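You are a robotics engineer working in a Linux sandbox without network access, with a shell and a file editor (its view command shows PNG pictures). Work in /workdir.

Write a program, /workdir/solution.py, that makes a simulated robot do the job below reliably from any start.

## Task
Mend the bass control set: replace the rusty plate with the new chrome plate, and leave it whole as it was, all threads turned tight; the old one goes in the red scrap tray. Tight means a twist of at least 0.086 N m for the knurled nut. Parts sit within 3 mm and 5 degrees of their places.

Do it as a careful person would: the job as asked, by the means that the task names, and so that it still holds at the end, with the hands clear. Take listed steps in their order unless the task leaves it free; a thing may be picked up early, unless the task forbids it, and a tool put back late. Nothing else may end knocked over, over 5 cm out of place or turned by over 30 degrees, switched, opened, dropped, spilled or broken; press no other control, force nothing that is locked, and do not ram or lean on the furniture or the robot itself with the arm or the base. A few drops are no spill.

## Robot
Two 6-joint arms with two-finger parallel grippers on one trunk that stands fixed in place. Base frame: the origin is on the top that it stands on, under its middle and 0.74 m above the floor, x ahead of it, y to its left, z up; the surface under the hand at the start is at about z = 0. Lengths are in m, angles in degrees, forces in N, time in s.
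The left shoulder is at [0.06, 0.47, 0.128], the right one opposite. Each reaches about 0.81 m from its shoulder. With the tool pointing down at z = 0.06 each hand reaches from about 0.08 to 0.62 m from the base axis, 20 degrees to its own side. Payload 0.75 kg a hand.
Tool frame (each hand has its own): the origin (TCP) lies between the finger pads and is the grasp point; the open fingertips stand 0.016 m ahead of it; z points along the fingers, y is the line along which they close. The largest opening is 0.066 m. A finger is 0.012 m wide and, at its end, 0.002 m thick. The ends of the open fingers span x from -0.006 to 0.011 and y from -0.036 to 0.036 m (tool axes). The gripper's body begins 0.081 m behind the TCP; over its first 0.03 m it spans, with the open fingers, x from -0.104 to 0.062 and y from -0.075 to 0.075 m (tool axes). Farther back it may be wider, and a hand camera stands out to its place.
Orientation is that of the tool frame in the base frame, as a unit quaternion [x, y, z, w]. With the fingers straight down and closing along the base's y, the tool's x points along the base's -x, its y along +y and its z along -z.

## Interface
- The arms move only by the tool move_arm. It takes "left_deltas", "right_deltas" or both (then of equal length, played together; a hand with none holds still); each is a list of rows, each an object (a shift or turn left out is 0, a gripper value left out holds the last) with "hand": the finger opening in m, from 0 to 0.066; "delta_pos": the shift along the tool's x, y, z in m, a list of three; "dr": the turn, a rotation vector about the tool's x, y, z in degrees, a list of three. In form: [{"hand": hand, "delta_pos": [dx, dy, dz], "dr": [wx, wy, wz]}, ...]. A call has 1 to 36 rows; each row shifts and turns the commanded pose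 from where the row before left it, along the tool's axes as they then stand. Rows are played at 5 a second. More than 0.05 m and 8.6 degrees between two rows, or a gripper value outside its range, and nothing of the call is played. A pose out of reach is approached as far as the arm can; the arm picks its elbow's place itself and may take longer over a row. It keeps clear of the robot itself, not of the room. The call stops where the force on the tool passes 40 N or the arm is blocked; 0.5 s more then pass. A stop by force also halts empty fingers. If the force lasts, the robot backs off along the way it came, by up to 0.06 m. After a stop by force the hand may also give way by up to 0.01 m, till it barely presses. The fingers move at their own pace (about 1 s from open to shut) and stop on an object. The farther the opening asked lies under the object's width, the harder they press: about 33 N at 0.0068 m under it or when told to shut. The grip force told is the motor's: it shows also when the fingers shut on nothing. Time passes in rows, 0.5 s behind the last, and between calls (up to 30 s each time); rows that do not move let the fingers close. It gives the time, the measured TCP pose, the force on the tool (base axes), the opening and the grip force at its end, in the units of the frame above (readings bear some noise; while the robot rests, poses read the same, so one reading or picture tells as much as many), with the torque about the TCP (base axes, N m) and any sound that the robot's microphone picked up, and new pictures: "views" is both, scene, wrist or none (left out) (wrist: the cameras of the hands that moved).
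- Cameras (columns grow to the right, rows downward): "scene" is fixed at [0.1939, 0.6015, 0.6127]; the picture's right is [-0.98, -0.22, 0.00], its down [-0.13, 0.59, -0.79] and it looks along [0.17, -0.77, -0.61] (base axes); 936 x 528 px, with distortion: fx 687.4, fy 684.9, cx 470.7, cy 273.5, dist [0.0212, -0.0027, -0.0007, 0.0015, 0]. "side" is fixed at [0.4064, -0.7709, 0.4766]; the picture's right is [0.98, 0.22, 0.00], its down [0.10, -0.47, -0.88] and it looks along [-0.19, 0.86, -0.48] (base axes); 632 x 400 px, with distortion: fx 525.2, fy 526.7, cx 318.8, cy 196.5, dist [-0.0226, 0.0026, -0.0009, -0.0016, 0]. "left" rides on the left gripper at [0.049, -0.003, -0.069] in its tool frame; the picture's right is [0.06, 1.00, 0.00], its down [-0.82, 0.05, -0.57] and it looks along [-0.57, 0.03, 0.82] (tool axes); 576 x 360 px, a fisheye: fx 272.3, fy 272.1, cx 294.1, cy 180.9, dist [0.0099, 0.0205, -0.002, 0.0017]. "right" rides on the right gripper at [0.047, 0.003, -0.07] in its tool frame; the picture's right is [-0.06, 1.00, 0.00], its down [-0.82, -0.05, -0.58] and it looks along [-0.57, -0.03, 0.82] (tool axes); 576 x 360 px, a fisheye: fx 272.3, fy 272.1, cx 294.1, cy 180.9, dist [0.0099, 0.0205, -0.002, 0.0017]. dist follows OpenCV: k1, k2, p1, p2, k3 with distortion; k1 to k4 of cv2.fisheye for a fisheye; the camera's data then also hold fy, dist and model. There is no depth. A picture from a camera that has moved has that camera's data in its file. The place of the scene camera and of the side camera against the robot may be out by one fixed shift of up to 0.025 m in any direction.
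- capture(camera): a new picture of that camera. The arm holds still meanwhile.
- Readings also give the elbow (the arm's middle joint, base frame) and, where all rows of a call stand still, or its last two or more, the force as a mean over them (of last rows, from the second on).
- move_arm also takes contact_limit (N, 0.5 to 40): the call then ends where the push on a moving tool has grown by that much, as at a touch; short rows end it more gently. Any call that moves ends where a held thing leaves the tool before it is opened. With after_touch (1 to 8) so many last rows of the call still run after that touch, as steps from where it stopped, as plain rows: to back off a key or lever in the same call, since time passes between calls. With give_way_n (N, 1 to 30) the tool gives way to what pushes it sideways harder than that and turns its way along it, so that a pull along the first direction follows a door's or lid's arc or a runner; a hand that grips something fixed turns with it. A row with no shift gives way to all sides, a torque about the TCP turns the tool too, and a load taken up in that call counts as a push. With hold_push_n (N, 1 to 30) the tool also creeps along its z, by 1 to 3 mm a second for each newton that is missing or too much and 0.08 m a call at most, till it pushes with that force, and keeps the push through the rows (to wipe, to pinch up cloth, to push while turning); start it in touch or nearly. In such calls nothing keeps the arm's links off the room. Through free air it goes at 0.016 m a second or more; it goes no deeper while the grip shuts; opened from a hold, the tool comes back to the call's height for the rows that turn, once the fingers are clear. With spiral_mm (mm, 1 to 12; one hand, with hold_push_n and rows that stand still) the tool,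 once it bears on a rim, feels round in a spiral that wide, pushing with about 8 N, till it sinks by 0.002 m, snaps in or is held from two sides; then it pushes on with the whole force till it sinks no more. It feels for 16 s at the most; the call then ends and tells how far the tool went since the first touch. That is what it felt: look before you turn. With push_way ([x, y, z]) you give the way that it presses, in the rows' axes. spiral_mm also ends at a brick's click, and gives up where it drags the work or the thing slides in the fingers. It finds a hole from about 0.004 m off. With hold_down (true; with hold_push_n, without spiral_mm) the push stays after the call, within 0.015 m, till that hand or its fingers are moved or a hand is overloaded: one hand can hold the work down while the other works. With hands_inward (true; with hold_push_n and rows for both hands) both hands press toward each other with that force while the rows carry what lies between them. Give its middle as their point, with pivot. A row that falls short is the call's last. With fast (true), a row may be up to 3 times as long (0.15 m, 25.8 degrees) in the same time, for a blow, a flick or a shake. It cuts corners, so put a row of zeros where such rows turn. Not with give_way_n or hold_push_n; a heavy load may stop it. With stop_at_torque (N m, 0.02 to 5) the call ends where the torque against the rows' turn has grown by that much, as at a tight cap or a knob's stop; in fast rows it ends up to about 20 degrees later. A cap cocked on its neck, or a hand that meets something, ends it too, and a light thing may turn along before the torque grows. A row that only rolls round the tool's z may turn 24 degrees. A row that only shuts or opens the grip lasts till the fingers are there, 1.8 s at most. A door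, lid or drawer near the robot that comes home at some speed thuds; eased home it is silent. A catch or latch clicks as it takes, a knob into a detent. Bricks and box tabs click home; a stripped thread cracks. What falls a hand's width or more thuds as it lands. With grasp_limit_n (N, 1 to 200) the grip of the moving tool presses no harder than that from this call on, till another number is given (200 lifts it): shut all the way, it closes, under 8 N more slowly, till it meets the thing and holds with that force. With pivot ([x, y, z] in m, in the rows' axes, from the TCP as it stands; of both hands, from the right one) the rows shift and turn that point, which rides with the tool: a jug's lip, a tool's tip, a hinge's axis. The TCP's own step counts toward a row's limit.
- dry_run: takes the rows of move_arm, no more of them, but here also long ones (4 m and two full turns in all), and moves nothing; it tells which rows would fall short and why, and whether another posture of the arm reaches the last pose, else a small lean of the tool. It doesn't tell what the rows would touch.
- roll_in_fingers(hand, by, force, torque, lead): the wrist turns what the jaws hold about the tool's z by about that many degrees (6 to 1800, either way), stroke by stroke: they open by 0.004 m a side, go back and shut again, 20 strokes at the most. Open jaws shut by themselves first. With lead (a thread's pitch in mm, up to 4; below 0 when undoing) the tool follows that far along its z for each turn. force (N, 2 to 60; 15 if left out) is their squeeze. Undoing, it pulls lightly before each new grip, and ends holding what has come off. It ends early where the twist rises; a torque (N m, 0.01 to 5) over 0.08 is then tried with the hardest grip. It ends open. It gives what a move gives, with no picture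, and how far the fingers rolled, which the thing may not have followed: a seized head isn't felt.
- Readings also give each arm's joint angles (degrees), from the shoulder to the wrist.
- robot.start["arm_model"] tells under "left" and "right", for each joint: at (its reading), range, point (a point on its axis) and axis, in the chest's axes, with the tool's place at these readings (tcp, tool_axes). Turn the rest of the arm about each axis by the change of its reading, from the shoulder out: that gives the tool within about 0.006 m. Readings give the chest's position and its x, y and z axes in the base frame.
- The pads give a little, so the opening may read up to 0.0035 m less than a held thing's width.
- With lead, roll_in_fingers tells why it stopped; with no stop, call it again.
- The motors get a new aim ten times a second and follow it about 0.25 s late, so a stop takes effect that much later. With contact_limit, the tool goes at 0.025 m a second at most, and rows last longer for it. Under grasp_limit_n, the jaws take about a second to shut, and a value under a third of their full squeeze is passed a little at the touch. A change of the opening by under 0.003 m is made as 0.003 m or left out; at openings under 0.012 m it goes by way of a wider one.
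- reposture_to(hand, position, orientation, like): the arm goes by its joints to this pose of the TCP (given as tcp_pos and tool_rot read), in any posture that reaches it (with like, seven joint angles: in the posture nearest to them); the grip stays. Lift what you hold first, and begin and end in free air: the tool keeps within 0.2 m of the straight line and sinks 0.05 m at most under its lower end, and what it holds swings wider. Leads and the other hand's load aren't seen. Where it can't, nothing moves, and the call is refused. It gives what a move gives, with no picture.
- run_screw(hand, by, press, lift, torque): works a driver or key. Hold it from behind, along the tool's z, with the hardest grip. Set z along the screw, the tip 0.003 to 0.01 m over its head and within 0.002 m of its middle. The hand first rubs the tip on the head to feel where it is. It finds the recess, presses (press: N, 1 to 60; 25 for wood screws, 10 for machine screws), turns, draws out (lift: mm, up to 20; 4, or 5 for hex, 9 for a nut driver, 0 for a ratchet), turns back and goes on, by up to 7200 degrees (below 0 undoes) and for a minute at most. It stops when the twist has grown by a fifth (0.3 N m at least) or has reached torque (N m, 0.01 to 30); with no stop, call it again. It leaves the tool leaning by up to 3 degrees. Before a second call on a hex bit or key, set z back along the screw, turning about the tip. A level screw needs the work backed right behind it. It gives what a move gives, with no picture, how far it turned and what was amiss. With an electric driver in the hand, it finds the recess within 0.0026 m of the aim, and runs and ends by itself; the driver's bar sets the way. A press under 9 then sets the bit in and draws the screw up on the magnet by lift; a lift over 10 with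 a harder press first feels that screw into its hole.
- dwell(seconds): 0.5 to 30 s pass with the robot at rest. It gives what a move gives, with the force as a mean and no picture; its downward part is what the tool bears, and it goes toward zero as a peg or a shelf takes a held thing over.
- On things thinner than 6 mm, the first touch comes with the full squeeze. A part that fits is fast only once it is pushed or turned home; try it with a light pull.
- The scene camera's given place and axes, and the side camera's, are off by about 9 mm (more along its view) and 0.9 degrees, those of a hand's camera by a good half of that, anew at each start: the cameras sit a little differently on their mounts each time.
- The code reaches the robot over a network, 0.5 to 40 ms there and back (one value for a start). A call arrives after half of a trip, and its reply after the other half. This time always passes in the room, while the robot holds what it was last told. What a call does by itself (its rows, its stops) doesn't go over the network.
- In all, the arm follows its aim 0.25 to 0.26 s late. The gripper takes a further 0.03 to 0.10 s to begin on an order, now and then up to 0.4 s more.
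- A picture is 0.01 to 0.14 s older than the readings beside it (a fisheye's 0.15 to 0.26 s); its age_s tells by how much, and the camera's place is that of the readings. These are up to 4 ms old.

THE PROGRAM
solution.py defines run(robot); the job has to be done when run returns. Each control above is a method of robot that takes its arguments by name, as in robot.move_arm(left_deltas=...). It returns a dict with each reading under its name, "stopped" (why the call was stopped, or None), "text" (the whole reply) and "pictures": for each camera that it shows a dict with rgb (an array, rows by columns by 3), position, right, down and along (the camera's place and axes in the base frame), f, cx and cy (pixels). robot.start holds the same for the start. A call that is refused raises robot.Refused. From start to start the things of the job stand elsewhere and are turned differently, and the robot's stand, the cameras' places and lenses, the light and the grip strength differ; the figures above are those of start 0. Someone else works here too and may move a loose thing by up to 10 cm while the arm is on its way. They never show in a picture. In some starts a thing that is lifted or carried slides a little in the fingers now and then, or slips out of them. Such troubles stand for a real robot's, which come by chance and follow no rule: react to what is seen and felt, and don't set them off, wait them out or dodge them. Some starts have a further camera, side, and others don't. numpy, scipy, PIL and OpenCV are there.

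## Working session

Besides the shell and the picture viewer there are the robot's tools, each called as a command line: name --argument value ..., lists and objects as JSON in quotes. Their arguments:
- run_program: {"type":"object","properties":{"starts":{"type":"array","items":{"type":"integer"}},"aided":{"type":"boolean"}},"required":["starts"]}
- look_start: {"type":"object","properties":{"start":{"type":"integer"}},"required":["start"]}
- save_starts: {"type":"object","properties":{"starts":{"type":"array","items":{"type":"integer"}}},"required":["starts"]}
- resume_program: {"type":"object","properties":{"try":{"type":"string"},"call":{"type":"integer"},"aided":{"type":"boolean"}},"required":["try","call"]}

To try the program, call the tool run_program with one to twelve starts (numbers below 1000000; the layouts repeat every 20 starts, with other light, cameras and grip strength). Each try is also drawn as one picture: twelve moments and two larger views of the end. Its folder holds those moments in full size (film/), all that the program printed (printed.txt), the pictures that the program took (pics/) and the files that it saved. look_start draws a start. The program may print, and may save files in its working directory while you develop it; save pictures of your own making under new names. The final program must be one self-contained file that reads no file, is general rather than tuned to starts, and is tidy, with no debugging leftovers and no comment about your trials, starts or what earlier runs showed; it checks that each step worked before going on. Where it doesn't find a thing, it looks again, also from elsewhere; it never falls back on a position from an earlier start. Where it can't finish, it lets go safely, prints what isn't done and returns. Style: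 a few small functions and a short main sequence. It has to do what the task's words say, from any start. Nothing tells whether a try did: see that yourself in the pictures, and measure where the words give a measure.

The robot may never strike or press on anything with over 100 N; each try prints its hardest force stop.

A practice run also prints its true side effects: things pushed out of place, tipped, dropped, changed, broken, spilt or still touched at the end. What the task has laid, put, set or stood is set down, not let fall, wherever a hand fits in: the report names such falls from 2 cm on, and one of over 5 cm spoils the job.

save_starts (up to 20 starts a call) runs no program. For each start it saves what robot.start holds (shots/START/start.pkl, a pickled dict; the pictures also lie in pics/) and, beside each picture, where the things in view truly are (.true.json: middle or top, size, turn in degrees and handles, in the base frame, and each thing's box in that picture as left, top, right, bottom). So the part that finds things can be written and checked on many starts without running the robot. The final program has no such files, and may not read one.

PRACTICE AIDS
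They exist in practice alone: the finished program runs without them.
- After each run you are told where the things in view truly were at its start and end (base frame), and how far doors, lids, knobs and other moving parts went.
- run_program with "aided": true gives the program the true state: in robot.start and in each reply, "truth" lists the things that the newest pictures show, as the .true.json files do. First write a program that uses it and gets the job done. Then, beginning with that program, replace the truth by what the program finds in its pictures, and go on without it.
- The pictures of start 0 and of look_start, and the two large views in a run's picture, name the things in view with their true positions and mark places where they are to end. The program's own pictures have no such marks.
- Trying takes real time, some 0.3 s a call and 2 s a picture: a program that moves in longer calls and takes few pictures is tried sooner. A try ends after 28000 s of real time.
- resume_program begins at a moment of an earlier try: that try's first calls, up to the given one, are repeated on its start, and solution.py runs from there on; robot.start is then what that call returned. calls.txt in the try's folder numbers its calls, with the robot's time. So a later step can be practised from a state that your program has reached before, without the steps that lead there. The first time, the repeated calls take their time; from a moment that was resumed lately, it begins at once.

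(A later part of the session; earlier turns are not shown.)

```bash
cd /workdir && cat src/b_arm.py
```

```text
# ---------------------------------------------------------------- arms

WRIST = 0.2               # from the TCP back to the wrist joint
REACH = 0.592             # from the shoulder to the wrist, with the elbow still bent
CRUISE = 0.102            # TCP height at which a carried part clears the set
JOINT_STIFFNESS = 245.0   # N m / rad


def over(frame):
    return raised(frame, max(CRUISE - frame.position[2], 0))


def rolled(tool, angle):
    """A tool frame turned about the axis of the held part; clockwise from above is positive."""
    pivot = Frame([GRIP_X, 0, 0], np.eye(3))
    return spun(tool @ pivot, angle) @ pivot.inverse()


def rows_along(path, stride, swing=8):
    rows = []
    for start, end in zip(path, path[1:]):
        spin = turn_vector(start.axes.T @ end.axes)
        count = int(max(norm(end.position - start.position) / stride, norm(spin) / swing)) + 1
        shift = start.inner(end.position) / count
        rows += [{"delta_pos": (shift @ turn(spin * k / count)).tolist(), "dr": (spin / count).tolist()}
                 for k in range(count)]
    return rows


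class Arm:
    """One arm: what it was told (aim), what its motors read (read) and where it truly is (tool)."""

    def __init__(self, robot, side):
        self.robot, self.side = robot, side
        self.sign = 1 if side == "left" else -1
        self.shoulder = np.array([0.06, 0.47 * self.sign, 0.128])
        self.note(robot.start)
        self.aim = self.read
        self.sag = np.zeros(6)                        # from the aim to the reading, at rest
        self.error = np.zeros(6)                      # from the reading to the true frame ...
        self.twist = Frame(np.zeros(3), np.eye(3))    # ... and the last joint's own part of that
        self.drag = 4.0                               # the force that friction shows on the way down
        self.held = self.load = None                  # the part that it carries, and its frame in the tool's
        self.tint, self.views = None, []
        shot = robot.start["pictures"][side]
        axes = Rotation.from_matrix(np.c_[shot["right"], shot["down"], shot["along"]]).as_matrix()
        self.mount = self.read.inverse() @ Frame(shot["position"], axes)

    def note(self, reply):
        self.reply = reply
        self.read = Frame(self["tcp_pos"], Rotation.from_quat(self["tool_rot"]).as_matrix())

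    def __getitem__(self, reading):
        return self.reply[f"{self.side}_{reading}"]

    @property
    def tool(self):
        return self.true(self.read)

    def true(self, read):
        return read.nudged(self.error) @ self.twist

    def aim_for(self, goal):
        return (goal @ self.twist.inverse()).nudged(-self.error).nudged(-self.sag)

    def correct(self, tool):
        """Learn that the hand is truly at this frame."""
        tilt = Rotation.align_vectors(tool.axes[:, 2], self.read.axes[:, 2])[0]
        self.error = np.r_[tool.position - self.read.position, tilt.as_rotvec(degrees=True)]
        self.twist = self.read.nudged(self.error).inverse() @ tool

    def grip_at(self, thing):
        """The hand's frame that has its load at that frame."""
        return thing @ self.load.inverse()

    def stretch(self, goal):
        """How far the wrist would be from the shoulder."""
        return norm(goal.outer([0, 0, -WRIST]) - self.shoulder)

    def within_reach(self, goal):
        """The goal, drawn toward the shoulder as far as it has to be."""
        inward = (self.shoulder - goal.position) * [1, 1, 0]
        while self.stretch(goal) > REACH:
            goal = Frame(goal.position + 0.02 * inward, goal.axes)
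        return goal

    def bearing(self, frame):
        outward = frame.outer([0, 0, -WRIST]) - self.shoulder
        return np.degrees(np.arctan2(outward[1], outward[0]))

    def wrist_turn(self, frame):
        """The angle that the last joint takes for a frame that points about downward."""
        return wrapped(frame.yaw - self.bearing(frame))

    def route(self, goal):
        """The aims that lead to a true frame, turning the hand the way round that the wrist allows."""
        end = self.aim_for(goal)
        swing = self.wrist_turn(end) + self.bearing(end) - self.wrist_turn(self.aim) - self.bearing(self.aim)
        midway = Frame((self.aim.position + end.position) / 2, yawed(swing / 2) @ self.aim.axes)
        return [self.aim, midway, end] if abs(swing) > 60 else [self.aim, end]

    def reaches(self, goal, margin=0.0):
        """Whether the hand can come down on a frame from above, with that margin toward the trunk."""
        if self.stretch(over(goal)) > REACH or abs(self.wrist_turn(goal)) > 150:
            return False
        goal = Frame(goal.position - margin * goal.position * [1, 1, 0] / norm(goal.position[:2]), goal.axes)
        rows = rows_along(self.route(over(goal)) + [self.aim_for(goal)], stride=1, swing=180)
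        verdict = self.robot.dry_run(**{self.side + "_deltas": rows})["text"]
        return "short" not in verdict

    def play(self, rows, aim, **options):
        """Play rows that end at aim. Tells whether they were all played."""
        for first in range(0, len(rows), 36):
            self.note(self.robot.move_arm(**{self.side + "_deltas": rows[first:first + 36]}, **options))
            whole = not self.reply["stopped"] and "short" not in self.reply["text"]
            if not whole:
                break
        self.aim = aim if whole else self.read.nudged(-self.sag)
        if self.held and ("left the tool" in self.reply["text"] or self["gripper_width"] < self.held.kind.half[0]):
            part, self.held = self.held, None
            part.fell_at(self.tool @ self.load)
            raise Trouble(f"the {part.kind.name} slipped out of the fingers")
        return whole

    def steer(self, aim, stride=0.015):
        """Lead the aim along a straight line to a new one."""
        return self.play(rows_along([self.aim, aim], stride), aim)

    def shift(self, vector):
        return self.steer(self.aim.nudged(np.r_[vector, 0, 0, 0]))

    def move(self, goal):
        path = self.route(goal)
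        return self.play(rows_along(path, stride=0.03), path[-1])

    def rise(self):
        if self.tool.position[2] < CRUISE - 0.005:
            self.shift((CRUISE + 0.012 - self.tool.position[2]) * UP)

    def travel(self, goal):
        """Go over everything to the point above a goal, arriving from above."""
        self.rise()
        self.move(raised(over(goal), 0.012))
        self.steer(raised(self.aim, -0.012), stride=0.004)

    def fingers(self, opening):
        self.held = None
        self.play([{"hand": opening}, {}, {}], self.aim)

    def grasp(self, kind):
        """Shut the fingers. Tells whether they closed on something as wide as that kind."""
        self.fingers(0)
        return self.grips(kind)

    def grips(self, kind):
        return -0.0045 < self["gripper_width"] - 2 * kind.half[0] < 0.002

    def let_go(self, opening):
        self.relax()
        self.fingers(opening)
        self.glide(raised(self.tool, 0.02))
        self.rise()

    def roll(self, angle):
        count = int(abs(angle) / 23) + 1
        return self.play([{"dr": [0, 0, angle / count]}] * count, rolled(self.aim, angle), pivot=[GRIP_X, 0, 0])

    def relax(self):
        """Take the strain out of shoulder and elbow, so that the hand neither presses nor drifts."""
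        for _ in range(2):
            self.note(self.robot.dwell(seconds=0.6))
            wrist = self.read.outer([0, 0, -WRIST])
            axis = np.cross(UP, wrist - self.shoulder)
            change = np.zeros(6)
            for joint in (self.shoulder, self["elbow"]):
                spin = axis * (axis @ np.cross(wrist - joint, self["mean force"])) / (axis @ axis) / JOINT_STIFFNESS
                change += np.r_[np.cross(spin, self.read.position - joint), np.degrees(spin)]
            self.steer(self.aim.nudged(change))

    def glide(self, goal, push=6.0, step=0.0025):
        """Go straight up or down to a true frame in short steps, steering sideways by the readings.

        The joints keep sliding one way, so their friction does not upset the steering. On the way up
        it steers only lightly, as a shaft may still guide the hand.
        Tells whether the goal's height was reached before the hand pushed or pulled that hard.
        """
        way = np.sign(goal.position[2] - self.tool.position[2])
        limit, steered = self.drag + push, np.zeros(2)
        for _ in range(80):
            miss = goal.beyond(self.tool)
            if way * miss[2] < 0.0009:
                return True
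            rise = way * np.clip(abs(miss[2]), 0.001, step * (2 if abs(miss[2]) > 0.02 else 1))
            sideways = np.clip(0.6 * miss[:2] - 0.5 * steered * (way > 0), -abs(rise), abs(rise))
            steered += sideways
            change = np.r_[sideways, rise, 0, 0, np.clip(0.5 * miss[5], -0.6, 0.6) * (way < 0)]
            if not self.steer(self.aim.nudged(change)) or -way * self["wrist_force"][2] > limit:
                break
            if way < 0 and miss[2] < -0.01:
                self.drag += 0.15 * np.clip(self["wrist_force"][2] - self.drag, -1, 1)
                self.sag += 0.15 * (self.read.beyond(self.aim) - self.sag)
        return False

    def descend(self, goal, within):
        """Glide down to a true frame, and again from higher up while the hand ends too far beside it."""
        for _ in range(4):
            if self.tool.position[2] < goal.position[2] + 0.01:
                self.shift((goal.position[2] + 0.026 - self.tool.position[2]) * UP)
            if not self.glide(goal):
                return False
            if norm(goal.beyond(self.tool)[:2]) < within:
                break
        return True

    def touch(self, goal, push=3.5):
        """Come down on something that is expected at a true frame. Returns how much higher it was met."""
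        if self.tool.position[2] < goal.position[2] + 0.006 or self.glide(raised(goal, 0.005)):
            self.glide(raised(goal, -0.007), push, step=0.0015)
        return self.tool.position[2] - goal.position[2]

    def skim(self, goal, clearance):
        """Feel for the surface that the fingertips meet at goal, and come to rest just clear of it."""
        above = self.touch(goal)
        if abs(above) > 0.004:
            return False
        self.error[2] -= above
        reached = self.descend(raised(goal, clearance), within=0.0011)
        self.relax()
        return reached

    def press(self, height, push):
        """Go down unsteered, so that a taper can centre the hand: to a height, a push or a snap."""
        for _ in range(40):
            self.shift(-0.0012 * UP)
            if self.tool.position[2] < height or self["wrist_force"][2] > self.drag + push or "snap" in self.reply["text"]:
                return

    def align(self, goal):
        """One correction of the hand's turn and of its place in plan."""
        change = goal.beyond(self.tool)
        change[2] = -0.003
        self.steer(self.aim.nudged(change))

    def picture(self):
        self.note(self.robot.dwell(seconds=0.5))
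        shot = self.robot.capture(camera=self.side)["pictures"][self.side]
        held = self.held.kind.half if self.held else (0, 0)
        return Picture(shot, self.tool, self.mount, self["gripper_width"], held, self.tint)

    def retire(self):
        """Go to the arm's own side, out of the other's way."""
        self.travel(Frame([0.25, 0.38 * self.sign, 0.2], DOWN))

    def calibrate(self):
        """Place the camera against the fingers, with the bare table behind them."""
        for x, y, pitch in ((0.25, 0.25, 20), (0.22, 0.38, 25), (0.3, 0.15, 30)):
            self.move(Frame([x, y * self.sign, 0.22], turn([0, pitch, 0]) @ DOWN))
            pictures = []
            for opening in (0.025, 0.066):
                self.fingers(opening)
                pictures.append(self.picture())
            mount, met = fit_mount(self.mount, pictures)
            if met > 0.65:
                self.mount, self.tint = mount, pictures[-1].tint
                return
        raise Trouble(f"the {self.side} camera does not show the fingers")

    def look_around(self, eye):
        """Pictures of the table with the camera at one place high above it, each with the hand's reading."""
        views = []
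        self.travel(self.within_reach(Frame(eye - 0.08 * UP, DOWN)))
        for pitch in (-24, -6, 12, 30):
            axes = turn([0, pitch, 0]) @ DOWN
            self.move(self.within_reach(Frame(eye - axes @ self.mount.position, axes)))
            views.append((self.picture(), self.read))
        self.move(self.within_reach(Frame(eye - 0.08 * UP, DOWN)))
        return views
```

```bash
cd /workdir && cat src/c_bench.py
```

```text
# ---------------------------------------------------------------- finding the way on the bench

FOUND = 0.42              # the least score of a true match
SMALL_OPENING = 0.034


class Part:
    """A part of the job: its seat on the set, and where it was last known to lie when off it."""

    def __init__(self, kind, seat, place=None):
        self.kind, self.seat, self.place = kind, seat, place
        self.over_seat = False                        # whether it may have fallen back on its shaft
        self.wound, self.twists = THREAD_TURN, []     # of a nut: degrees on its thread, and torques felt

    def fell_at(self, frame):
        self.place = levelled(frame, 0)
        self.over_seat = norm((frame.position - self.seat.position)[:2]) < 0.02


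class Bench:
    """Both arms, the frames of the set's base and of the tray, and the parts."""

    def __init__(self, robot):
        self.arms = [Arm(robot, "left"), Arm(robot, "right")]
        self.arm, self.base, self.tray = self.arms[1], None, None
        self.knobs, self.nuts, self.rusty, self.chrome = [], [], None, None

    def use(self, arm):
        """Make an arm the one at work, once the other is out of its way."""
        if self.arm is not arm:
            self.arm.retire()
        self.arm = arm
        return arm

    def nearest_arm(self, place):
        return self.use(min(self.arms, key=lambda arm: norm(place.position - arm.shoulder)))

    def taken(self, but):
        """Where the knobs and nuts are, but for one."""
        return [part.place or part.seat for part in self.knobs + self.nuts if part is not but]

    def lookalikes(self, part):
        """Points where there is something else that may look like a knob or nut."""
        along = grid([0], np.linspace(*POT_PITCH * np.array([-1.5, 1.5]), 13), [0])
        return [*(place.outer(part.kind.height * UP) for place in self.taken(but=part)), *self.base.outer(SCREWS),
                *self.base.outer(along + PLATE_TOP * UP), *(self.chrome.place or self.chrome.seat).outer(along)]


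def small_load(depth=0.0, lean=0):
    """A knob's or nut's frame in the tool's, its foot that far below the fingertips of a hand that leans."""
    axes = (turn([0, lean, 0]) @ DOWN).T
    return Frame([GRIP_X, 0, TIP] - (depth + FINGER[1, 0, 0] * abs(axes[0, 2])) * axes[:, 2], axes)


def upright_grip(thing):
    return thing @ small_load().inverse()


def plate_load(lean):
    """A plate's frame in the tool's, held across its middle by a hand that leans along it."""
    axes = (yawed(90) @ turn([0, lean, 0]) @ DOWN).T
    return Frame([GRIP_X, 0, TIP - 0.008] - axes @ (0.001 * UP), axes)


def sight(arm, base, lost=False):
    """Learn from a picture of the set where the hand truly is. Returns the picture."""
    picture = arm.picture()
    for wide in (True,) if lost else (False, True):
        if wide:
            picture.tool = base @ find([picture], BASE, base, 0.08)[0].inverse() @ picture.tool
            picture.tool = fit_base(picture, base, 0.008, 4)[0]
        tool, (long_edges, ends, screws) = fit_base(picture, base, 0.004, 1.5)
        if long_edges + screws / 2 >= 14 and ends + screws >= 10:
            arm.correct(tool)
            picture.tool = tool
            return picture
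    raise Trouble("the set does not show where it should")


def lookout(arm, base, aside=0.0):
    """Where the hand's camera has the whole set before it."""
    return arm.within_reach(Frame(base.outer([-0.01, aside * arm.sign, 0.14]), base.axes @ DOWN))


def measure_base(arm, base):
    """The base's frame, from two sightings between which the hand goes a known way."""
    seen, read = [], []
    for aside in (0.1, 0.0):
        arm.travel(lookout(arm, base, aside))
        sight(arm, base, lost=True)
        seen.append(arm.tool)
        read.append(arm.read.position)
    ways = np.array([read[1] - read[0], seen[1].position - seen[0].position])
    angles = np.degrees(np.arctan2(ways[:, 1], ways[:, 0]))
    axes = yawed(wrapped(angles[0] - angles[1]))
    change = Frame((read[1] - axes @ seen[1].position) * [1, 1, 0], axes)
    arm.correct(change @ seen[1])
    return change @ base


def best_match(bench, kind, near):
    """A large thing's frame from either arm's first look around, or else from a new search."""
    thing, score = max((find(arm.views, kind, near, 0.4) for arm in bench.arms), key=lambda match: match[1])
    return thing if score > FOUND else search(bench.arm, kind, near)


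def survey(bench):
    """Find the set, the tray and the new plate, and tie both hands to the set."""
    views = {}
    for arm in bench.arms:
        arm.calibrate()
        arm.retire()
    for arm in bench.arms:
        views[arm] = bench.use(arm).look_around(np.array([0.25, 0.12 * arm.sign, 0.33]))
        arm.views = [picture for picture, _ in views[arm]]
    base = best_match(bench, BASE, Frame([0.3, 0, 0], np.eye(3)))
    first = bench.nearest_arm(base)
    base = bench.base = measure_base(first, base)
    for arm in sorted(bench.arms, key=lambda arm: arm is not first):
        if arm is not first:
            bench.use(arm).travel(lookout(arm, base))
            sight(arm, base, lost=True)
        for picture, read in views[arm]:
            picture.tool = arm.true(read)
    pots = [Frame(base.outer([0, k * POT_PITCH, 0]), base.axes) for k in (-1, 0, 1)]
    bench.knobs = [Part(KNOB, raised(pot, KNOB_FOOT)) for pot in pots]
    bench.nuts = [Part(NUT, raised(pot, PLATE_TOP)) for pot in pots]
    bench.rusty = Part(RUSTY, raised(base, PLATE_TOP - 0.002))
    bench.chrome = Part(CHROME, bench.rusty.seat, best_match(bench, CHROME, base))
    bench.tray = best_match(bench, TRAY, base)


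def search(arm, kind, near, avoid=()):
    """Look for a thing that is not where it was: from above that place, then from all round it."""
    for x, y, radius in ((0, 0, 0.14), (-0.06, 0.1, 0.3), (-0.06, -0.1, 0.3), (0, 0.2 * arm.sign, 0.45)):
        eye = np.r_[np.clip(near.position[0] + x, 0.2, 0.3), near.position[1] + y, 0.27]
        thing, score = find([picture for picture, _ in arm.look_around(eye)], kind, near, radius, avoid)
        if score > FOUND:
            return thing
    raise Trouble(f"the {kind.name} was not found")


def hover(arm, kind, thing, grip, avoid=()):
    """Bring the hand over a loose thing, wherever it is by now; grip(thing) is the hand's frame at it."""
    searched = False
    for _ in range(7):
        arm.travel(grip(thing))
        seen, score = find([arm.picture()], kind, thing, 0.03, avoid)
        if score < FOUND:
            avoid = [*avoid, thing.outer(kind.height * UP)] if searched else avoid
            seen, searched = search(arm, kind, thing, avoid), True
        elif norm((seen.position - thing.position)[:2]) < 0.008 and abs(wrapped(seen.yaw - thing.yaw)) < 7:
            return seen
        thing = seen
    raise Trouble(f"the hand did not get over the {kind.name}")


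def facing(arm, goal, yaw):
    """How far the last joint has to roll a hand at goal to give it that yaw."""
    return arm.wrist_turn(goal) - wrapped(yaw - arm.bearing(goal))


def approach(bench, goal):
    """Bring the hand truly over a goal on the set, which it sights while facing it. Returns the picture."""
    arm = bench.arm
    swing = facing(arm, goal, bench.base.yaw)
    for _ in range(3):
        arm.travel(raised(over(rolled(goal, swing)), PLATE_HALF[1] * norm(goal.axes[:2, 2])))
        before = arm.tool
        picture = sight(arm, bench.base)
        change = arm.tool.beyond(before)
        if norm(change[:3]) < 0.003 and norm(change[3:]) < 1.5:
            break
    if abs(swing) > 10:
        arm.roll(-swing)
    arm.align(goal)
    return picture


def free_spots(bench, part):
    """Places on the bare table which the arm at work reaches, the nearest to a part's seat first."""
    arm, base = bench.arm, bench.base
    steps = np.arange(-0.3, 0.3, 0.004)
    points = base.outer(grid(steps, steps, [0])).reshape(len(steps), -1, 3)
    bare = cv2.medianBlur(np.uint8(plan_view(arm.views, "table", points) > 0), 3)
    room = 0.004 * cv2.distanceTransform(bare, cv2.DIST_L2, 5)
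    spots = points[(room > 0.04) & (points[..., 0] < base.position[0])]
    for place in bench.taken(but=part):
        spots = spots[norm(spots[:, :2] - place.position[:2]) > 0.044]
    while len(spots):
        spot = Frame(spots[norm(spots - part.seat.position).argmin()], base.axes)
        goals = arm.grip_at(spot), upright_grip(spot)
        if all(arm.reaches(goal, margin=0.018) for goal in goals):
            yield spot
        spots = spots[norm(spots - spot.position) > 0.015]
```

```bash
cd /workdir && cat src/d_job.py
```

```text
# ---------------------------------------------------------------- knobs and nuts

STROKE = 270              # degrees that the wrist turns between two grips
NUT_OPENING = 0.026
CLEARANCE = 0.0022        # of the turning fingertips over the plate
TIGHT = 0.086             # N m
BODY = grid(np.linspace(-0.104, 0.062, 18), np.linspace(-0.075, 0.075, 16), [-0.07])    # the gripper's front


def fit_small(picture, kind, camera, thing, between=None):
    """Correct a knob's or nut's frame across its axis; between is the gap that it shows through."""
    if kind is KNOB:
        layer, edges = picture.light, knob_outline(thing.inner(camera.position))
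    else:
        layer, edges = picture.blue, nut_outline()
    if between:
        edges = edges[:, abs(edges[0, :, 1]) < between / 2 - 0.0025]
    return fit_outline(picture, layer, camera, thing, edges, [0.003, 0.002, 1e-5, 0.01, 0.01, 0.01], (6, 4, 3, 2))


def look_at_load(arm):
    """Where a held knob or nut sits in the fingers, if the picture tells."""
    load, met = fit_small(arm.picture(), arm.held.kind, arm.mount, arm.load, between=arm["gripper_width"])
    return load if met > 0.4 else arm.load


def clutter(picture, thing, x, y):
    """The share of these points round a frame that is seen to be other than bare table."""
    return (plan_view([picture], "table", thing.outer(grid(x, y, [0]))) < -0.5).mean()


def park(bench, part):
    """Stand the held knob or nut on a free place on the table."""
    arm = bench.arm
    around = np.linspace(-0.024, 0.024, 13)
    for spot in free_spots(bench, part):
        goal = arm.grip_at(spot)
        arm.travel(goal)
        if clutter(arm.picture(), spot, around, around) < 0.05:
            arm.align(goal)
            if arm.touch(goal) < 0.006:
                part.place = levelled(arm.tool @ arm.load, 0)
                arm.let_go(SMALL_OPENING)
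                part.place = hover(arm, part.kind, part.place, upright_grip, bench.lookalikes(part))
                return
    raise Trouble(f"there is no room for the {part.kind.name}")


def choose_small_grip(bench, thing):
    """The turn and lean of a hand that reaches a round thing with most room for the fingers; or None."""
    picture = bench.arm.picture()
    along, across = np.linspace(-0.016, 0.016, 9), np.outer([-1, 1], np.linspace(0.016, 0.032, 5)).ravel()
    costs = {(angle, lean): clutter(picture, spun(thing, angle), along, across) + abs(angle) / 400 + abs(lean) / 100
             for angle in range(-75, 76, 25) for lean in (0, 16, -16, 30, -30)}
    for angle, lean in sorted(costs, key=costs.get):
        goal = spun(thing, angle) @ small_load(lean=lean).inverse()
        body = bench.base.inner(goal.outer(BODY))
        if (body[outside(BASE, body) < 0, 2] > KNOB_TOP + 0.005).all() and bench.arm.reaches(goal, margin=0.008):
            return angle, lean


def get_over(bench, part):
    """Bring a hand that reaches it over a knob or nut on the table. Returns the part's frame, turned as the hand is."""
    for arm in sorted(bench.arms, key=lambda arm: norm(part.seat.position - arm.shoulder)):
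        bench.use(arm).fingers(SMALL_OPENING)
        part.place = hover(arm, part.kind, part.place, upright_grip, bench.lookalikes(part))
        grip = choose_small_grip(bench, part.place)
        if grip:
            arm.load = small_load(lean=grip[1])
            return hover(arm, part.kind, spun(part.place, grip[0]), arm.grip_at, bench.lookalikes(part))
    raise Trouble(f"the {part.kind.name} is out of reach")


def pick_up(bench, part):
    """Take a knob or nut from the table, with the fingertips close to its foot."""
    thing = get_over(bench, part)
    arm, kind = bench.arm, part.kind
    arm.align(arm.grip_at(thing))
    arm.glide(raised(arm.grip_at(thing), 0.035))
    picture = arm.picture()
    thing, score = find([picture], kind, thing, 0.008)
    if score < FOUND:
        raise Trouble(f"the {kind.name} is no longer under the hand")
    thing = fit_small(picture, kind, arm.tool @ arm.mount, thing)[0]
    if not arm.skim(arm.grip_at(thing), kind.height / 5):
        raise Trouble(f"the fingers did not get beside the {kind.name}")
    if not arm.grasp(kind):
        raise Trouble(f"the fingers missed the {kind.name}")
    arm.held, arm.load = part, Frame(arm.tool.inner(thing.position) * [1, 0, 1], arm.load.axes)
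    arm.glide(raised(arm.tool, 0.01))
    arm.load = spun(look_at_load(arm), wrapped(part.place.yaw - thing.yaw) * (kind is KNOB))


def lower_on_shaft(bench, seat, slack):
    """Thread the held knob or nut over its shaft, till it bears within slack of the seat."""
    arm = bench.arm
    if norm(arm.load.axes[:2, 2]) > 0.1 or not arm.reaches(arm.grip_at(seat)):
        raise Trouble(f"this grip does not bring the {arm.held.kind.name} to its shaft")
    for x, y in MM * np.array([[0, 0], [0, 0], [-1.3, 0], [1.3, 0], [0, -1.3], [0, 1.3]]):
        goal = arm.grip_at(seat.nudged([x, y, 0, 0, 0, 0]))
        approach(bench, goal)
        arm.descend(raised(goal, SHAFT_TOP + 0.003 - seat.position[2]), within=0.0008)
        if arm.touch(goal) < slack:
            return
        arm.relax()
    raise Trouble(f"the {arm.held.kind.name} did not go over its shaft")


def grasp_on_shaft(arm, part):
    """Shut the fingers on a part that is on the set."""
    if not arm.grasp(part.kind):
        raise Trouble(f"the {part.kind.name} is not between the fingers")
    part.place = None


def pull_knob(bench, knob):
    arm = bench.nearest_arm(knob.seat)
    arm.load = small_load(0.002)
    goal = arm.grip_at(knob.seat)
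    arm.fingers(SMALL_OPENING)
    approach(bench, goal)
    if not arm.descend(goal, within=0.002):
        raise Trouble("the fingers did not get beside the knob")
    arm.relax()
    grasp_on_shaft(arm, knob)
    if not arm.glide(raised(arm.tool, 0.013), push=25) or not arm.grips(KNOB):
        raise Trouble("the knob did not come off")
    arm.held = knob
    arm.glide(raised(arm.tool, 0.003))


def push_knob(bench, knob):
    arm = bench.arm
    lower_on_shaft(bench, knob.seat, slack=0.006)
    if "snap" not in arm.reply["text"]:
        arm.press(KNOB_FOOT + TIP - 0.004, push=22)
    if "snap" not in arm.reply["text"]:
        raise Trouble("the knob did not snap home")
    knob.place = arm.held = None
    arm.let_go(SMALL_OPENING)


def stroke_start(arm, seat, wrist_turn):
    """The seat, turned so that a hand that holds a nut on it has its wrist at that angle."""
    return spun(seat, wrist_turn - arm.wrist_turn(upright_grip(seat)))


def get_round_nut(bench, nut, wrist_turn):
    """Bring the open fingers round a nut on its shaft, just clear of the plate, which they feel for."""
    arm = bench.nearest_arm(nut.seat)
    goal = upright_grip(stroke_start(arm, nut.seat, wrist_turn))
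    arm.fingers(NUT_OPENING)
    approach(bench, goal)
    if not arm.skim(goal, CLEARANCE):
        raise Trouble("the fingers did not get beside the nut")
    return arm


def regrip(arm, nut, wrist_turn, height=CLEARANCE):
    """Let the nut go, turn the wrist to the start of a stroke, and take the nut again."""
    arm.fingers(NUT_OPENING)
    arm.roll(arm.wrist_turn(arm.tool) - wrist_turn)
    arm.shift(0.6 * (nut.seat.outer(height * UP) - arm.tool.outer([GRIP_X, 0, TIP])))
    grasp_on_shaft(arm, nut)


def turn_nut(arm, nut, angle):
    """Turn a nut that is on its shaft, where it cannot fall. Tells whether the fingers still have it."""
    arm.held = None
    nut.wound += angle
    return arm.roll(angle) and arm["gripper_width"] > NUT.half[0]


def undo_nut(bench, nut):
    arm = get_round_nut(bench, nut, -STROKE / 2)
    for _ in range(14):
        regrip(arm, nut, -STROKE / 2, CLEARANCE + 0.003 * np.clip(1 - nut.wound / THREAD_TURN, 0, 1))
        if turn_nut(arm, nut, -STROKE) and nut.wound < 0:
            arm.load = small_load(arm.tool.position[2] - TIP - THREAD_TOP)
            if arm.glide(raised(arm.tool, 0.004), step=0.0015) and arm.glide(raised(arm.tool, 0.008)) and arm.grips(NUT):
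                arm.held = nut
                arm.glide(raised(arm.tool, 0.006))
                return
            arm = get_round_nut(bench, nut, -STROKE / 2)
    raise Trouble("the nut did not come off")


def start_nut(bench, nut):
    arm = bench.arm
    lower_on_shaft(bench, levelled(stroke_start(arm, nut.seat, STROKE / 2), THREAD_TOP), slack=0.008)
    nut.place, nut.wound, nut.twists = None, 0, []
    turn_nut(arm, nut, STROKE)
    arm.let_go(NUT_OPENING)


def tighten_stroke(arm, nut):
    """One stroke in short steps. Tells whether the twist has risen well over that of the free nut."""
    excess = 0
    while arm.wrist_turn(arm.tool) > -STROKE / 2 and turn_nut(arm, nut, 10):
        nut.twists.append(arm["torque"][2])
        excess = max(excess + nut.twists[-1] - np.median(nut.twists) - TIGHT, 0)
        if excess > 2 * TIGHT:
            return True
    return excess > TIGHT and arm["gripper_width"] < NUT.half[0]


def tighten_nut(bench, nut):
    """Run the nut down in whole strokes, and feel for the plate in the last ones."""
    arm = get_round_nut(bench, nut, STROKE / 2)
    while nut.wound < 2 * THREAD_TURN:
        regrip(arm, nut, STROKE / 2)
        if nut.wound + 2 * STROKE < THREAD_TURN:
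            turn_nut(arm, nut, STROKE)
            nut.twists.append(arm["torque"][2])
        elif tighten_stroke(arm, nut):
            arm.fingers(NUT_OPENING)
            arm.let_go(NUT_OPENING)
            return
    raise Trouble("the nut does not get tight")


# ---------------------------------------------------------------- plates

PLATE_OPENING = 0.046


def either_way(arm, thing, load):
    """The hand's frame that has a plate at thing, whichever way round it reaches best; or None."""
    goals = [spun(thing, angle) @ load.inverse() for angle in (0, 180)]
    goals.sort(key=lambda goal: arm.stretch(goal) + 1e-4 * abs(arm.wrist_turn(goal)))
    return next((goal for goal in goals if arm.reaches(goal)), None)


def plate_goal(arm, thing):
    goal = either_way(arm, thing, arm.load)
    if goal is None:
        raise Trouble("the plate's place is out of reach")
    return goal


def choose_plate_grip(bench, part, place):
    """Set to work the arm, with the most upright hand, that can bring a plate from there to where it belongs."""
    places = place, raised(bench.tray, 0.01) if part is bench.rusty else part.seat
    bench.arm.retire()
    for lean in (0, 8, -8, 16, -16, 24, -24):
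        for arm in sorted(bench.arms, key=lambda arm: sum(norm(place.position - arm.shoulder) for place in places)):
            if all(either_way(arm, place, plate_load(lean)) for place in places):
                bench.use(arm).load = plate_load(lean)
                arm.fingers(PLATE_OPENING)
                return arm
    raise Trouble("no arm reaches both of the plate's places")


def across_tray(arm, tray):
    """Where the hand sees the tray past the plate that it carries."""
    goal = plate_goal(arm, raised(tray, 0.01))
    view = raised(rolled(goal, 90 * np.sign(arm.wrist_turn(goal))), 0.13)
    return arm.within_reach(view @ Frame([0.015, 0, 0], np.eye(3)))


def pull_plate(arm, part, goal, height):
    """Take a plate that lies on the pots with the hand at goal, and draw it up over the shafts to that height."""
    if not arm.glide(goal) and arm.tool.position[2] > goal.position[2] + 0.006:
        raise Trouble(f"the fingers did not get beside the {part.kind.name}")
    arm.relax()
    grasp_on_shaft(arm, part)
    if not arm.glide(raised(arm.tool, height), push=18) or not arm.grips(part.kind):
        raise Trouble(f"the {part.kind.name} did not come off")
    arm.held = part


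def lift_plate(bench, part):
    arm = choose_plate_grip(bench, part, part.seat)
    goal = plate_goal(arm, part.seat)
    approach(bench, goal)
    pull_plate(arm, part, goal, 0.028)


def lay_in_tray(bench, rusty):
    arm = bench.arm
    bench.tray = hover(arm, TRAY, bench.tray, lambda tray: across_tray(arm, tray))
    goal = plate_goal(arm, raised(bench.tray, 0.01))
    arm.travel(goal)
    if arm.touch(goal) > 0.012:
        raise Trouble("the rusty plate did not go down into the tray")
    rusty.place = levelled(arm.tool @ arm.load, 0)
    arm.let_go(0.038)
    picture = arm.picture()
    plate, score = find([picture], RUSTY, rusty.place, 0.03)
    beside = plate.outer(grid([-0.021, 0.021], np.linspace(-0.07, 0.07, 8), [0.004]))
    if score < FOUND or plan_view([picture], "red", beside).sum() <= 0:
        raise Trouble("the rusty plate does not lie in the tray")


def look_at_plate(arm, kind, plate, spread):
    """Correct the frame of a plate under the hand, which is good to about spread in its own axes."""
    picture = arm.picture()
    camera, origin = plate.inverse() @ arm.tool @ arm.mount, Frame(np.zeros(3), np.eye(3))
    layer = picture.blue if kind.holes else picture.rust
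    seen, met = fit_outline(picture, layer, camera, origin, plate_outline(), spread, (14, 14, 10, 6, 3, 2, 2))
    if met < 0.4:
        raise Trouble(f"the {kind.name} is no longer under the hand")
    return plate @ seen


def look_at_held_plate(arm, picture):
    """Where the chrome plate sits in the fingers, if the picture tells."""
    load, met = fit_outline(picture, picture.blue, arm.mount, arm.load, plate_outline(),
                            [0.002, 0.0007, 0.003, 1, 4, 1.5], (12, 8, 5, 3, 2, 2))
    return load if met > 0.35 else arm.load


def look_at_laid_plate(bench, seat):
    """The frame of the chrome plate, once it has been let go on the pots."""
    picture = approach(bench, upright_grip(bench.base))
    plate, met = fit_outline(picture, picture.blue, picture.tool @ picture.mount, seat, plate_outline(holes=()),
                             [0.002, 0.002, 0.006, 2, 4, 1.5], (14, 10, 6, 3, 2, 2))
    if met < 0.5:
        raise Trouble("the chrome plate does not lie on the pots")
    return plate


def pick_up_plate(bench, part):
    """Take a plate from where it lies, as deep between the fingers as what is under it allows."""
    arm, kind = choose_plate_grip(bench, part, part.place), part.kind
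    part.place = hover(arm, kind, part.place, lambda plate: plate_goal(arm, plate))
    plate = plate_goal(arm, part.place) @ arm.load
    plate = look_at_plate(arm, kind, plate, [0.005, 0.005, 0.01, 3, 0.7, 3])
    arm.align(arm.grip_at(plate))
    arm.glide(arm.grip_at(raised(plate, 0.03)))
    plate = look_at_plate(arm, kind, plate, [0.002, 0.002, 0.003, 1, 0.5, 1])
    if not arm.glide(arm.grip_at(plate), push=3.5):
        arm.load = arm.tool.inverse() @ plate
    arm.relax()
    if not arm.grasp(kind):
        raise Trouble(f"the fingers missed the {kind.name}")
    arm.held = part
    arm.glide(raised(arm.tool, 0.015))
    if part is bench.chrome:
        arm.load = look_at_held_plate(arm, arm.picture())


def seat_chrome_plate(bench, chrome):
    """Lower the plate over the shafts and let it slide down the bushings; where it catches, shift it."""
    arm = bench.arm
    seat = plate_goal(arm, chrome.seat) @ arm.load
    arm.rise()
    arm.shift([min(seat.position[0] - arm.tool.position[0], 0), 0, 0])
    load = look_at_held_plate(arm, approach(bench, arm.grip_at(seat)))
    if norm(load.position - arm.load.position) > 0.0014:
        arm.load = load
    goal = arm.grip_at(seat)
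    for _ in range(6):
        arm.descend(raised(goal, 0.026), within=0.0008)
        arm.glide(raised(goal, 0.013))
        if arm.tool.position[2] > goal.position[2] + 0.02:
            raise Trouble("the chrome plate did not go over the shafts")
        chrome.fell_at(seat)
        arm.let_go(PLATE_OPENING)
        plate = look_at_laid_plate(bench, seat)
        if plate.position[2] < seat.position[2] + 0.0022:
            chrome.place = None
            return
        arm.travel(goal)
        pull_plate(arm, chrome, raised(goal, plate.position[2] - seat.position[2]), 0.028)
        goal = seat @ levelled(plate, seat.position[2]).inverse() @ goal
    raise Trouble("the chrome plate does not go down on the pots")


# ---------------------------------------------------------------- the job

def back_off(bench):
    """After a trouble: take the hand up and away, and stand a held knob or nut on the table."""
    arm = bench.arm
    if not arm.held:
        arm.let_go(arm["gripper_width"] + 0.01 if arm["gripper_width"] < 0.025 else PLATE_OPENING)
    elif arm.held.kind in (KNOB, NUT):
        park(bench, arm.held)
    else:
        arm.relax()
        arm.rise()


def persist(bench, step, *arguments):
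    """Do a step; after a trouble, back off and take it up again from how things then stand."""
    for attempt in range(6):
        try:
            if attempt:
                back_off(bench)
            return step(bench, *arguments)
        except Trouble as trouble:
            last = trouble
    raise last


def take(bench, part):
    """Get a part into the hand, from where it lies or from its seat. One that fell over that is sought there first."""
    off_seat, off_table = {"knob": (pull_knob, pick_up), "nut": (undo_nut, pick_up)}.get(
        part.kind.name, (lift_plate, pick_up_plate))
    if bench.arm.held is not part:
        seated, part.over_seat = part.over_seat or not part.place, False
        (off_seat if seated else off_table)(bench, part)


def carry(bench, part, put):
    take(bench, part)
    put(bench, part)


def fit_nut(bench, nut):
    """Start a nut and tighten it; one that has been spinning without getting tight is started afresh."""
    if nut.wound >= 2 * THREAD_TURN:
        nut.wound = THREAD_TURN
        carry(bench, nut, park)
    if nut.place:
        carry(bench, nut, start_nut)
    tighten_nut(bench, nut)


def steps(bench):
    """The job in order: what each step does, its function and its arguments."""
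    knobs, nuts = list(enumerate(bench.knobs, 1)), list(enumerate(bench.nuts, 1))[::-1]
    return ([(f"pull knob {n} off", carry, knob, park) for n, knob in knobs]
            + [(f"undo nut {n}", carry, nut, park) for n, nut in nuts]
            + [("lay the rusty plate in the tray", carry, bench.rusty, lay_in_tray)]
            + [("fit the chrome plate", carry, bench.chrome, seat_chrome_plate)]
            + [(f"fit and tighten nut {n}", fit_nut, nut) for n, nut in nuts]
            + [(f"push knob {n} on", carry, knob, push_knob) for n, knob in knobs])


def clear_hands(bench):
    """Set down whatever is still held, where it came from, and take the hand away."""
    arm, part = bench.arm, bench.arm.held
    with suppress(Trouble, arm.robot.Refused):
        if part:
            goal = arm.grip_at(part.place or part.seat)
            arm.travel(goal)
            arm.glide(raised(goal, -0.02))
        if arm.tool.position[2] < CRUISE - 0.01:
            arm.let_go(PLATE_OPENING)
        arm.retire()


def run(robot):
    bench = Bench(robot)
    to_do = [("the whole job",)]
    try:
        persist(bench, survey)
        to_do = steps(bench)
        while to_do:
            persist(bench, *to_do[0][1:])
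            del to_do[0]
        print("The chrome plate is fitted, its nuts are tight, the knobs are on and the rusty plate is in the tray.")
    except (Trouble, robot.Refused) as trouble:
        print(f"Stopped, as {trouble}. Not done: {'; '.join(step[0] for step in to_do)}.")
    clear_hands(bench)
```

```bash
cd /workdir && cat exp/harness.py exp/drop2.py exp/drop4.py lg.py ed.py t_log.py; ls runs | tail -20
```

```text
import pickle as _pk, os as _os, traceback as _tb, time as _time
np.set_printoptions(precision=2,suppress=True,linewidth=200)
LOG=[]; ARMS={}; TRACE=[]; SPY=[None]; BENCH=[None]; DEPTH=[0]
_init=Arm.__init__
def _init2(s,robot,side): _init(s,robot,side); ARMS[side]=s
Arm.__init__=_init2
_binit=Bench.__init__
def _binit2(s,robot): _binit(s,robot); BENCH[0]=s
Bench.__init__=_binit2
def tr(*a): TRACE.append('%4d %s'%(SPY[0].n,'  '*DEPTH[0])+' '.join(str(x) for x in a))
def _plain(v):
    if isinstance(v,Frame): return ('F',v.position,v.axes)
    if isinstance(v,Kind): return ('K',v.name,v.height)
    if isinstance(v,Arm): return ('A',v.side)
    if isinstance(v,Part): return ('Q',_plain(vars(v)))
    if isinstance(v,Picture): return ('P',v.shot,_plain(v.tool),_plain(v.mount),v.opening,v.held,v.tint)
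    if isinstance(v,dict): return {k:_plain(x) for k,x in v.items()}
    if isinstance(v,list): return [_plain(x) for x in v]
    if isinstance(v,tuple): return ('T',[_plain(x) for x in v])
    return v
def _live(v):
    if isinstance(v,tuple):
        if v[0]=='F': return Frame(v[1],v[2])
        if v[0]=='K':
            return [k for k in globals().values() if isinstance(k,Kind) and k.name==v[1]][0]
        if v[0]=='A': return ARMS[v[1]]
        if v[0]=='Q': q=Part(None,None); vars(q).update(_live(v[1])); return q
        if v[0]=='P': return Picture(v[1],_live(v[2]),_live(v[3]),*v[4:])
        return tuple(_live(x) for x in v[1])
    if isinstance(v,dict): return {k:_live(x) for k,x in v.items()}
    if isinstance(v,list): return [_live(x) for x in v]
    return v
_pinit=Picture.__init__
def _pinit2(s,shot,*a): _pinit(s,shot,*a); s.shot=shot
Picture.__init__=_pinit2
STATES={}
def _snap():
    b=BENCH[0]
    STATES[SPY[0].n]=dict(bench=_plain(vars(b)),arms={a.side:_plain({k:v for k,v in vars(a).items() if k not in('robot','reply')}) for a in b.arms})
def restore(robot,run,n):
    S=_pk.load(open('/workdir/runs/%s/log.pkl'%run,'rb'))['states'][n]; robot.n=n
    b=Bench.__new__(Bench); BENCH[0]=b
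    for side in S['arms']: a=Arm.__new__(Arm); a.robot=robot; ARMS[side]=a
    for side,v in S['arms'].items(): vars(ARMS[side]).update(_live(v)); ARMS[side].note(robot.dwell(seconds=0.5))
    vars(b).update(_live(S['bench']))
    for a in b.arms:
        if isinstance(a.held,Part): a.held=[p for p in b.knobs+b.nuts+[b.rusty,b.chrome] if p.kind.name==a.held.kind.name and norm(p.seat.position-a.held.seat.position)<1e-6][0]
    return b
def go_on(bench,first,last=None):
    for _,*step in steps(bench)[first:last]: persist(bench,*step)
    bench.arm.retire()
class Spy:
    def __init__(s,robot): s._r=robot; s.start=robot.start; s.Refused=robot.Refused; s.n=0; SPY[0]=s
    def __getattr__(s,name):
        f=getattr(s._r,name)
        def call(**k):
            r=f(**k); s.n+=1
            rec=dict(n=s.n,name=name,k=k,r=dict(r))
            if name=='capture':
                a=ARMS.get(k['camera'])
                if a is not None: rec['arm']=dict(read=(a.read.position,a.read.axes),tool=(a.tool.position,a.tool.axes),error=a.error.copy(),mount=(a.mount.position,a.mount.axes),opening=a['gripper_width'],side=a.side,held=tuple(a.held.kind.half) if a.held else (0,0),tint=a.tint,load=(a.load.position,a.load.axes) if a.load else None)
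            LOG.append(rec)
            if name=='dry_run':
                if 'short' in r['text']: tr('[dry]',r['text'][:160].replace('\n',' / '))
            elif name!='capture' and text(r): tr('[%s] %s'%(name,text(r)[:200]))
            return r
        return call
def truth(robot,name): return [t for t in robot.start['truth'] if t['name']==name]
def text(r): return ' / '.join(l for l in r['text'].split('\n') if l and not l.startswith(('left_','right_','chest','time','left joints','right joints')))
def mm(v): return (np.asarray(v)*1000).round(1)
def err(a): return np.r_[a.error*[1e3,1e3,1e3,1,1,1],turn_vector(a.twist.axes)[2]].round(1)
def fr(f): return '%s %s'%(mm(f.position),turn_vector(f.axes@(DOWN if f.axes[2,2]<0 else np.eye(3))).round(1))
def state(a): return '%s tip %s F %s w %.1f'%(a.side[0],mm(a.tool.outer([GRIP_X,0,TIP])),np.array(a['wrist_force']).round(0),a['gripper_width']*1e3)
def _wrap(owner,name,say):
    f=getattr(owner,name) if owner else globals().get(name)
    if f is None: return
    def g(*a,**k):
        r=f(*a,**k); m=say(r,*a,**k)
        if m: tr(name,m)
        return r
    setattr(owner,name,g) if owner else globals().__setitem__(name,g)
def _step(name):
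    f=globals().get(name)
    if f is None: return
    def g(*a,**k):
        if DEPTH[0]==0 and BENCH[0] and BENCH[0].chrome and name!='survey': _snap()
        tr('>>',name,*[x.kind.name+str(mm(x.seat.position[1])) for x in a if isinstance(x,Part)]); DEPTH[0]+=1
        try: return f(*a,**k)
        except Trouble as e:
            if not getattr(e,"told",0): e.told=1; tr("!!",name,repr(e)); "slipped" in str(e) and "PLAN" in globals() or print(SPY[0].n,name,repr(e))
            raise
        finally: DEPTH[0]-=1
    globals()[name]=g
_wrap(None,'find',lambda r,p,k,near,rad,*a,**kw:'%s r%d %s d %s s %.2f'%(k.name,rad*1e3,fr(r[0]),mm(r[0].position-near.position)[:2],r[1]))
_wrap(None,'fit_base',lambda r,p,*a:'%s d %s'%(r[1],(r[0].beyond(p.tool)*[1e3,1e3,1e3,1,1,1]).round(1)))
_wrap(None,'fit_outline',lambda r,p,l,c,t,*a:'%s d %s q %.2f'%(fr(r[0]),(r[0].beyond(t)*[1e3,1e3,1e3,1,1,1]).round(1),r[1]))
_wrap(None,'fit_mount',lambda r,*a:'%.2f'%r[1])
_wrap(None,'measure_base',lambda r,*a:fr(r))
_wrap(Arm,'correct',lambda r,a,t:'%s %s'%(a.side[0],err(a)))
_wrap(Arm,'glide',lambda r,a,g,*x,**k:'%s miss %s %s'%(r,(a.tool.beyond(g)*[1e3,1e3,1e3,1,1,1]).round(1),state(a)))
_wrap(Arm,'press',lambda r,a,h,*x,**k:'dz %.1f %s'%((a.tool.position[2]-h)*1e3,state(a)))
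_wrap(Arm,'touch',lambda r,*a,**k:'%.1f'%(r*1e3))
_wrap(Arm,'grasp',lambda r,a,k:'%s %s'%(r,state(a)))
_wrap(Arm,'roll',lambda r,a,x,**k:'%d tz %.2f j %d %s'%(x,a['torque'][2],a['joint angles'][6],state(a)) if a['gripper_width']<0.02 else '')
for _n in 'survey carry park pick_up pull_knob push_knob undo_nut fit_nut scrap_rusty_plate fit_chrome_plate search approach hover choose_plate_grip start_nut tighten_nut pick_up_plate lift_plate lay_in_tray seat_chrome_plate back_off stand_up'.split(): _step(_n)
_run=run
def run(robot):
    spy=Spy(robot); t0=_time.time()
    try: globals().get('main',_run)(spy)
    except Trouble as e: print("END",repr(e))
    except Exception: print(_tb.format_exc()[-500:]); tr(_tb.format_exc())
    finally:
        print('calls',spy.n,'real',round(_time.time()-t0))
        _pk.dump(dict(log=LOG,start=dict(robot.start),states=STATES),open('log.pkl','wb')); open('trace.txt','w').write('\n'.join(TRACE)+'\n')

def resume(robot):
    idx=_pk.load(open('/workdir/index.pkl','rb')); r=robot.dwell(seconds=0.5)
    def d(v): return abs(v[1]-r['time'])*1e-4+(norm(np.array(v[2])-r['left_tcp_pos'])+norm(np.array(v[3])-r['right_tcp_pos']) if v[2] else 0.01)
    (run,n),v=min(idx.items(),key=lambda kv:d(kv[1]))
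    b=restore(robot,run,n)
    for p in b.knobs+b.nuts+[b.rusty,b.chrome]: vars(p).setdefault('over_seat',False)
    return b,v[0],run
def tell(robot,arm,name,near=None):
    robot.dwell(seconds=1.5)
    T=robot.capture(camera='scene').get('truth',[])+robot.capture(camera=arm.side).get('truth',[])
    L=[(mm(np.array(c)-near).round().astype(int).tolist(),int(t['tilt'])) for c,t in {tuple(t['centre']):t for t in T if t['name'].endswith(name)}.items()]
    old=tell.last.get(name,[]); L.sort(key=lambda x:norm(np.array(x[0][:2])))
    return L[:1]
tell.last={}
PLAN={}
_play=Arm.play
def _play2(arm,rows,aim,**o):
    if PLAN.get('s') and arm.held:
        rows=[dict(r) for r in rows]
        for i,r in enumerate(rows):
            PLAN['s'][0]-=norm(np.array(r.get('delta_pos',[0,0,0.])))
            if PLAN['s'][0]<0:
                name=arm.held.kind.name; del PLAN['s'][0]
                r['hand']=min(arm['gripper_width']+0.007,0.066); rest=rows[i+1:i+3]; rest+=[{}]*(2-len(rest))
                arm.note(arm.robot.move_arm(**{arm.side+'_deltas':(rows[:i+1]+rest)[-36:]},**o)); arm.aim=arm.read.nudged(-arm.sag)
                tip=arm.tool.outer([GRIP_X,0,TIP])
                m=('DROP',arm.robot.n,name,int(tip[2]*1e3),*tell(arm.robot,arm,name,tip*[1,1,0])); print(*m); tr(*m)
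                return _play(arm,[{'hand':0},{},{}],arm.aim)
    return _play(arm,rows,aim,**o)
Arm.play=_play2
def with_drops(bench,drops,first=0,last=None):
    for i,(name,*step) in list(enumerate(steps(bench)))[first:last]:
        PLAN['s']=[s*MM for s in drops.get(i,[])]
        persist(bench,*step)
    PLAN.clear(); bench.arm.retire()

def main(robot):
    bench=Bench(robot); persist(bench,survey); rng=np.random.default_rng(); u=rng.uniform
    drops={rng.integers(0,3):[u(1,8)],rng.integers(3,6):[u(8,40)],6:[u(2,36)],7:[u(20,60),u(20,60)],rng.integers(8,11):[u(12,50)],rng.integers(11,14):[u(12,40)]}
    try: with_drops(bench,drops)
    except Trouble as e: print('GAVE UP',e); clear_hands(bench)
import sys,glob,pickle,numpy as np
from PIL import Image, ImageDraw
for f in sorted(glob.glob('/workdir/src/*.py')): exec(open(f).read())
np.set_printoptions(precision=2,suppress=True,linewidth=200)
def caps(run):
    D=pickle.load(open(run+'/log.pkl','rb')); out=[]
    for l in D['log']:
        if l['name']=='capture' and 'arm' in l:
            a=l['arm']; out.append(dict(n=l['n'],shot=l['r']['pictures'][a['side']],read=Frame(*a['read']),error=a['error'],tool=Frame(*a['tool']) if 'tool' in a else Frame(*a['read']).nudged(a['error']),mount=Frame(*a['mount']),opening=a['opening'],side=a['side'],held=a.get('held',(0,0)),tint=a.get('tint')))
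    return out,D
def overlay(shot,pts,met=None,s=3,crop=None):
    im=Image.fromarray(shot['rgb']).resize((576*s,360*s),Image.BICUBIC); d=ImageDraw.Draw(im)
    for i,p in enumerate(pts):
        x,y=(p+0.5)*s; d.ellipse([x-1.5,y-1.5,x+1.5,y+1.5],fill=(0,255,0) if met is None or met[i] else (255,0,255))
    return im.crop([c*s for c in crop]) if crop else im
def tile(ims,cols,out='/workdir/pics/m1.png'):
    w=max(m.width for m in ims);h=max(m.height for m in ims)
    W=Image.new('RGB',(w*cols,h*((len(ims)+cols-1)//cols)))
    for i,m in enumerate(ims): W.paste(m,((i%cols)*w,(i//cols)*h))
    W.save(out)
def pic(c): return Picture(c['shot'],c['tool'],c['mount'],c['opening'],c['held'],c.get('tint'))
def sub(f,a,b,n=1):
    f='/workdir/'+f
    s=open(f).read(); assert s.count(a)>=1,(f,a); assert n==0 or s.count(a)==n,(f,a,s.count(a)); open(f,'w').write(s.replace(a,b))
def between(f,a,b,new):
    f='/workdir/'+f
    s=open(f).read(); i=s.index(a); j=s.index(b,i) if b else len(s); open(f,'w').write(s[:i]+new+s[j:])
import sys,pickle,numpy as np
from scipy.spatial.transform import Rotation as Rot
np.set_printoptions(precision=1,suppress=True,linewidth=200)
D=pickle.load(open(sys.argv[1]+'/log.pkl','rb')); a,b=int(sys.argv[2]),int(sys.argv[3])
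h='left'
for l in D['log']:
    for s in ('left','right'):
        if s+'_deltas' in l['k']: h=s
    if not a<=l['n']<=b: continue
    r=l['r']
    if l['name']=='dry_run': continue
    if l['name']=='capture': print(l['n'],'capture',l['k']['camera'],l['arm']['error']*[1e3,1e3,1e3,1,1,1] if 'arm' in l else ''); continue
    R=Rot.from_quat(r[h+'_tool_rot']).as_matrix(); rows=l['k'].get(h+'_deltas',[])
    d=R@np.sum([x.get('delta_pos',[0,0,0]) for x in rows]+[[0,0,0]],axis=0); w=R@np.sum([x.get('dr',[0,0,0]) for x in rows]+[[0,0,0]],axis=0)
    print(l['n'],h[0],l['name'][:5],len(rows),'d',d*1000,'w',w if abs(w).max()>0.05 else '','p',np.array(r[h+'_tcp_pos'])*1000,'F',np.array(r.get(h+'_mean force',r[h+'_wrist_force'])),'tz',r[h+'_torque'][2],'o',r[h+'_gripper_width'])
041_start42
042_start42
043_start42
044_start42
045_start0
045_start1
045_start12
045_start13
045_start3
045_start4
045_start7
045_start9
046_start10
046_start11
046_start14
046_start16
046_start2
046_start5
046_start6
046_start8
```

```bash
cd /workdir && for s in 5 8; do d=$(ls -d runs/046_start$s); echo == $d; cat $d/printed.txt | cut -c1-220 | head -40; done
```

```text
== runs/046_start5
DROP 101 knob 61 ([-4, 58, 53], 0)
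144 pull_knob Trouble('the knob is not between the fingers')
360 pick_up Trouble('the fingers did not get beside the knob')
406 pick_up Trouble('the fingers did not get beside the knob')
452 pick_up Trouble('the fingers did not get beside the knob')
498 pick_up Trouble('the fingers did not get beside the knob')
GAVE UP the fingers did not get beside the knob
calls 514 real 648
== runs/046_start8
DROP 279 knob 60 ([1, 0, 54], 0)
DROP 652 nut 96 ([2, -52, 39], 0)
717 undo_nut Trouble('the nut is not between the fingers')
786 pick_up Trouble('the fingers did not get beside the nut')
835 pick_up Trouble('the fingers did not get beside the nut')
882 pick_up Trouble('the fingers did not get beside the nut')
930 pick_up Trouble('the fingers did not get beside the nut')
GAVE UP the fingers did not get beside the nut
calls 949 real 804
```

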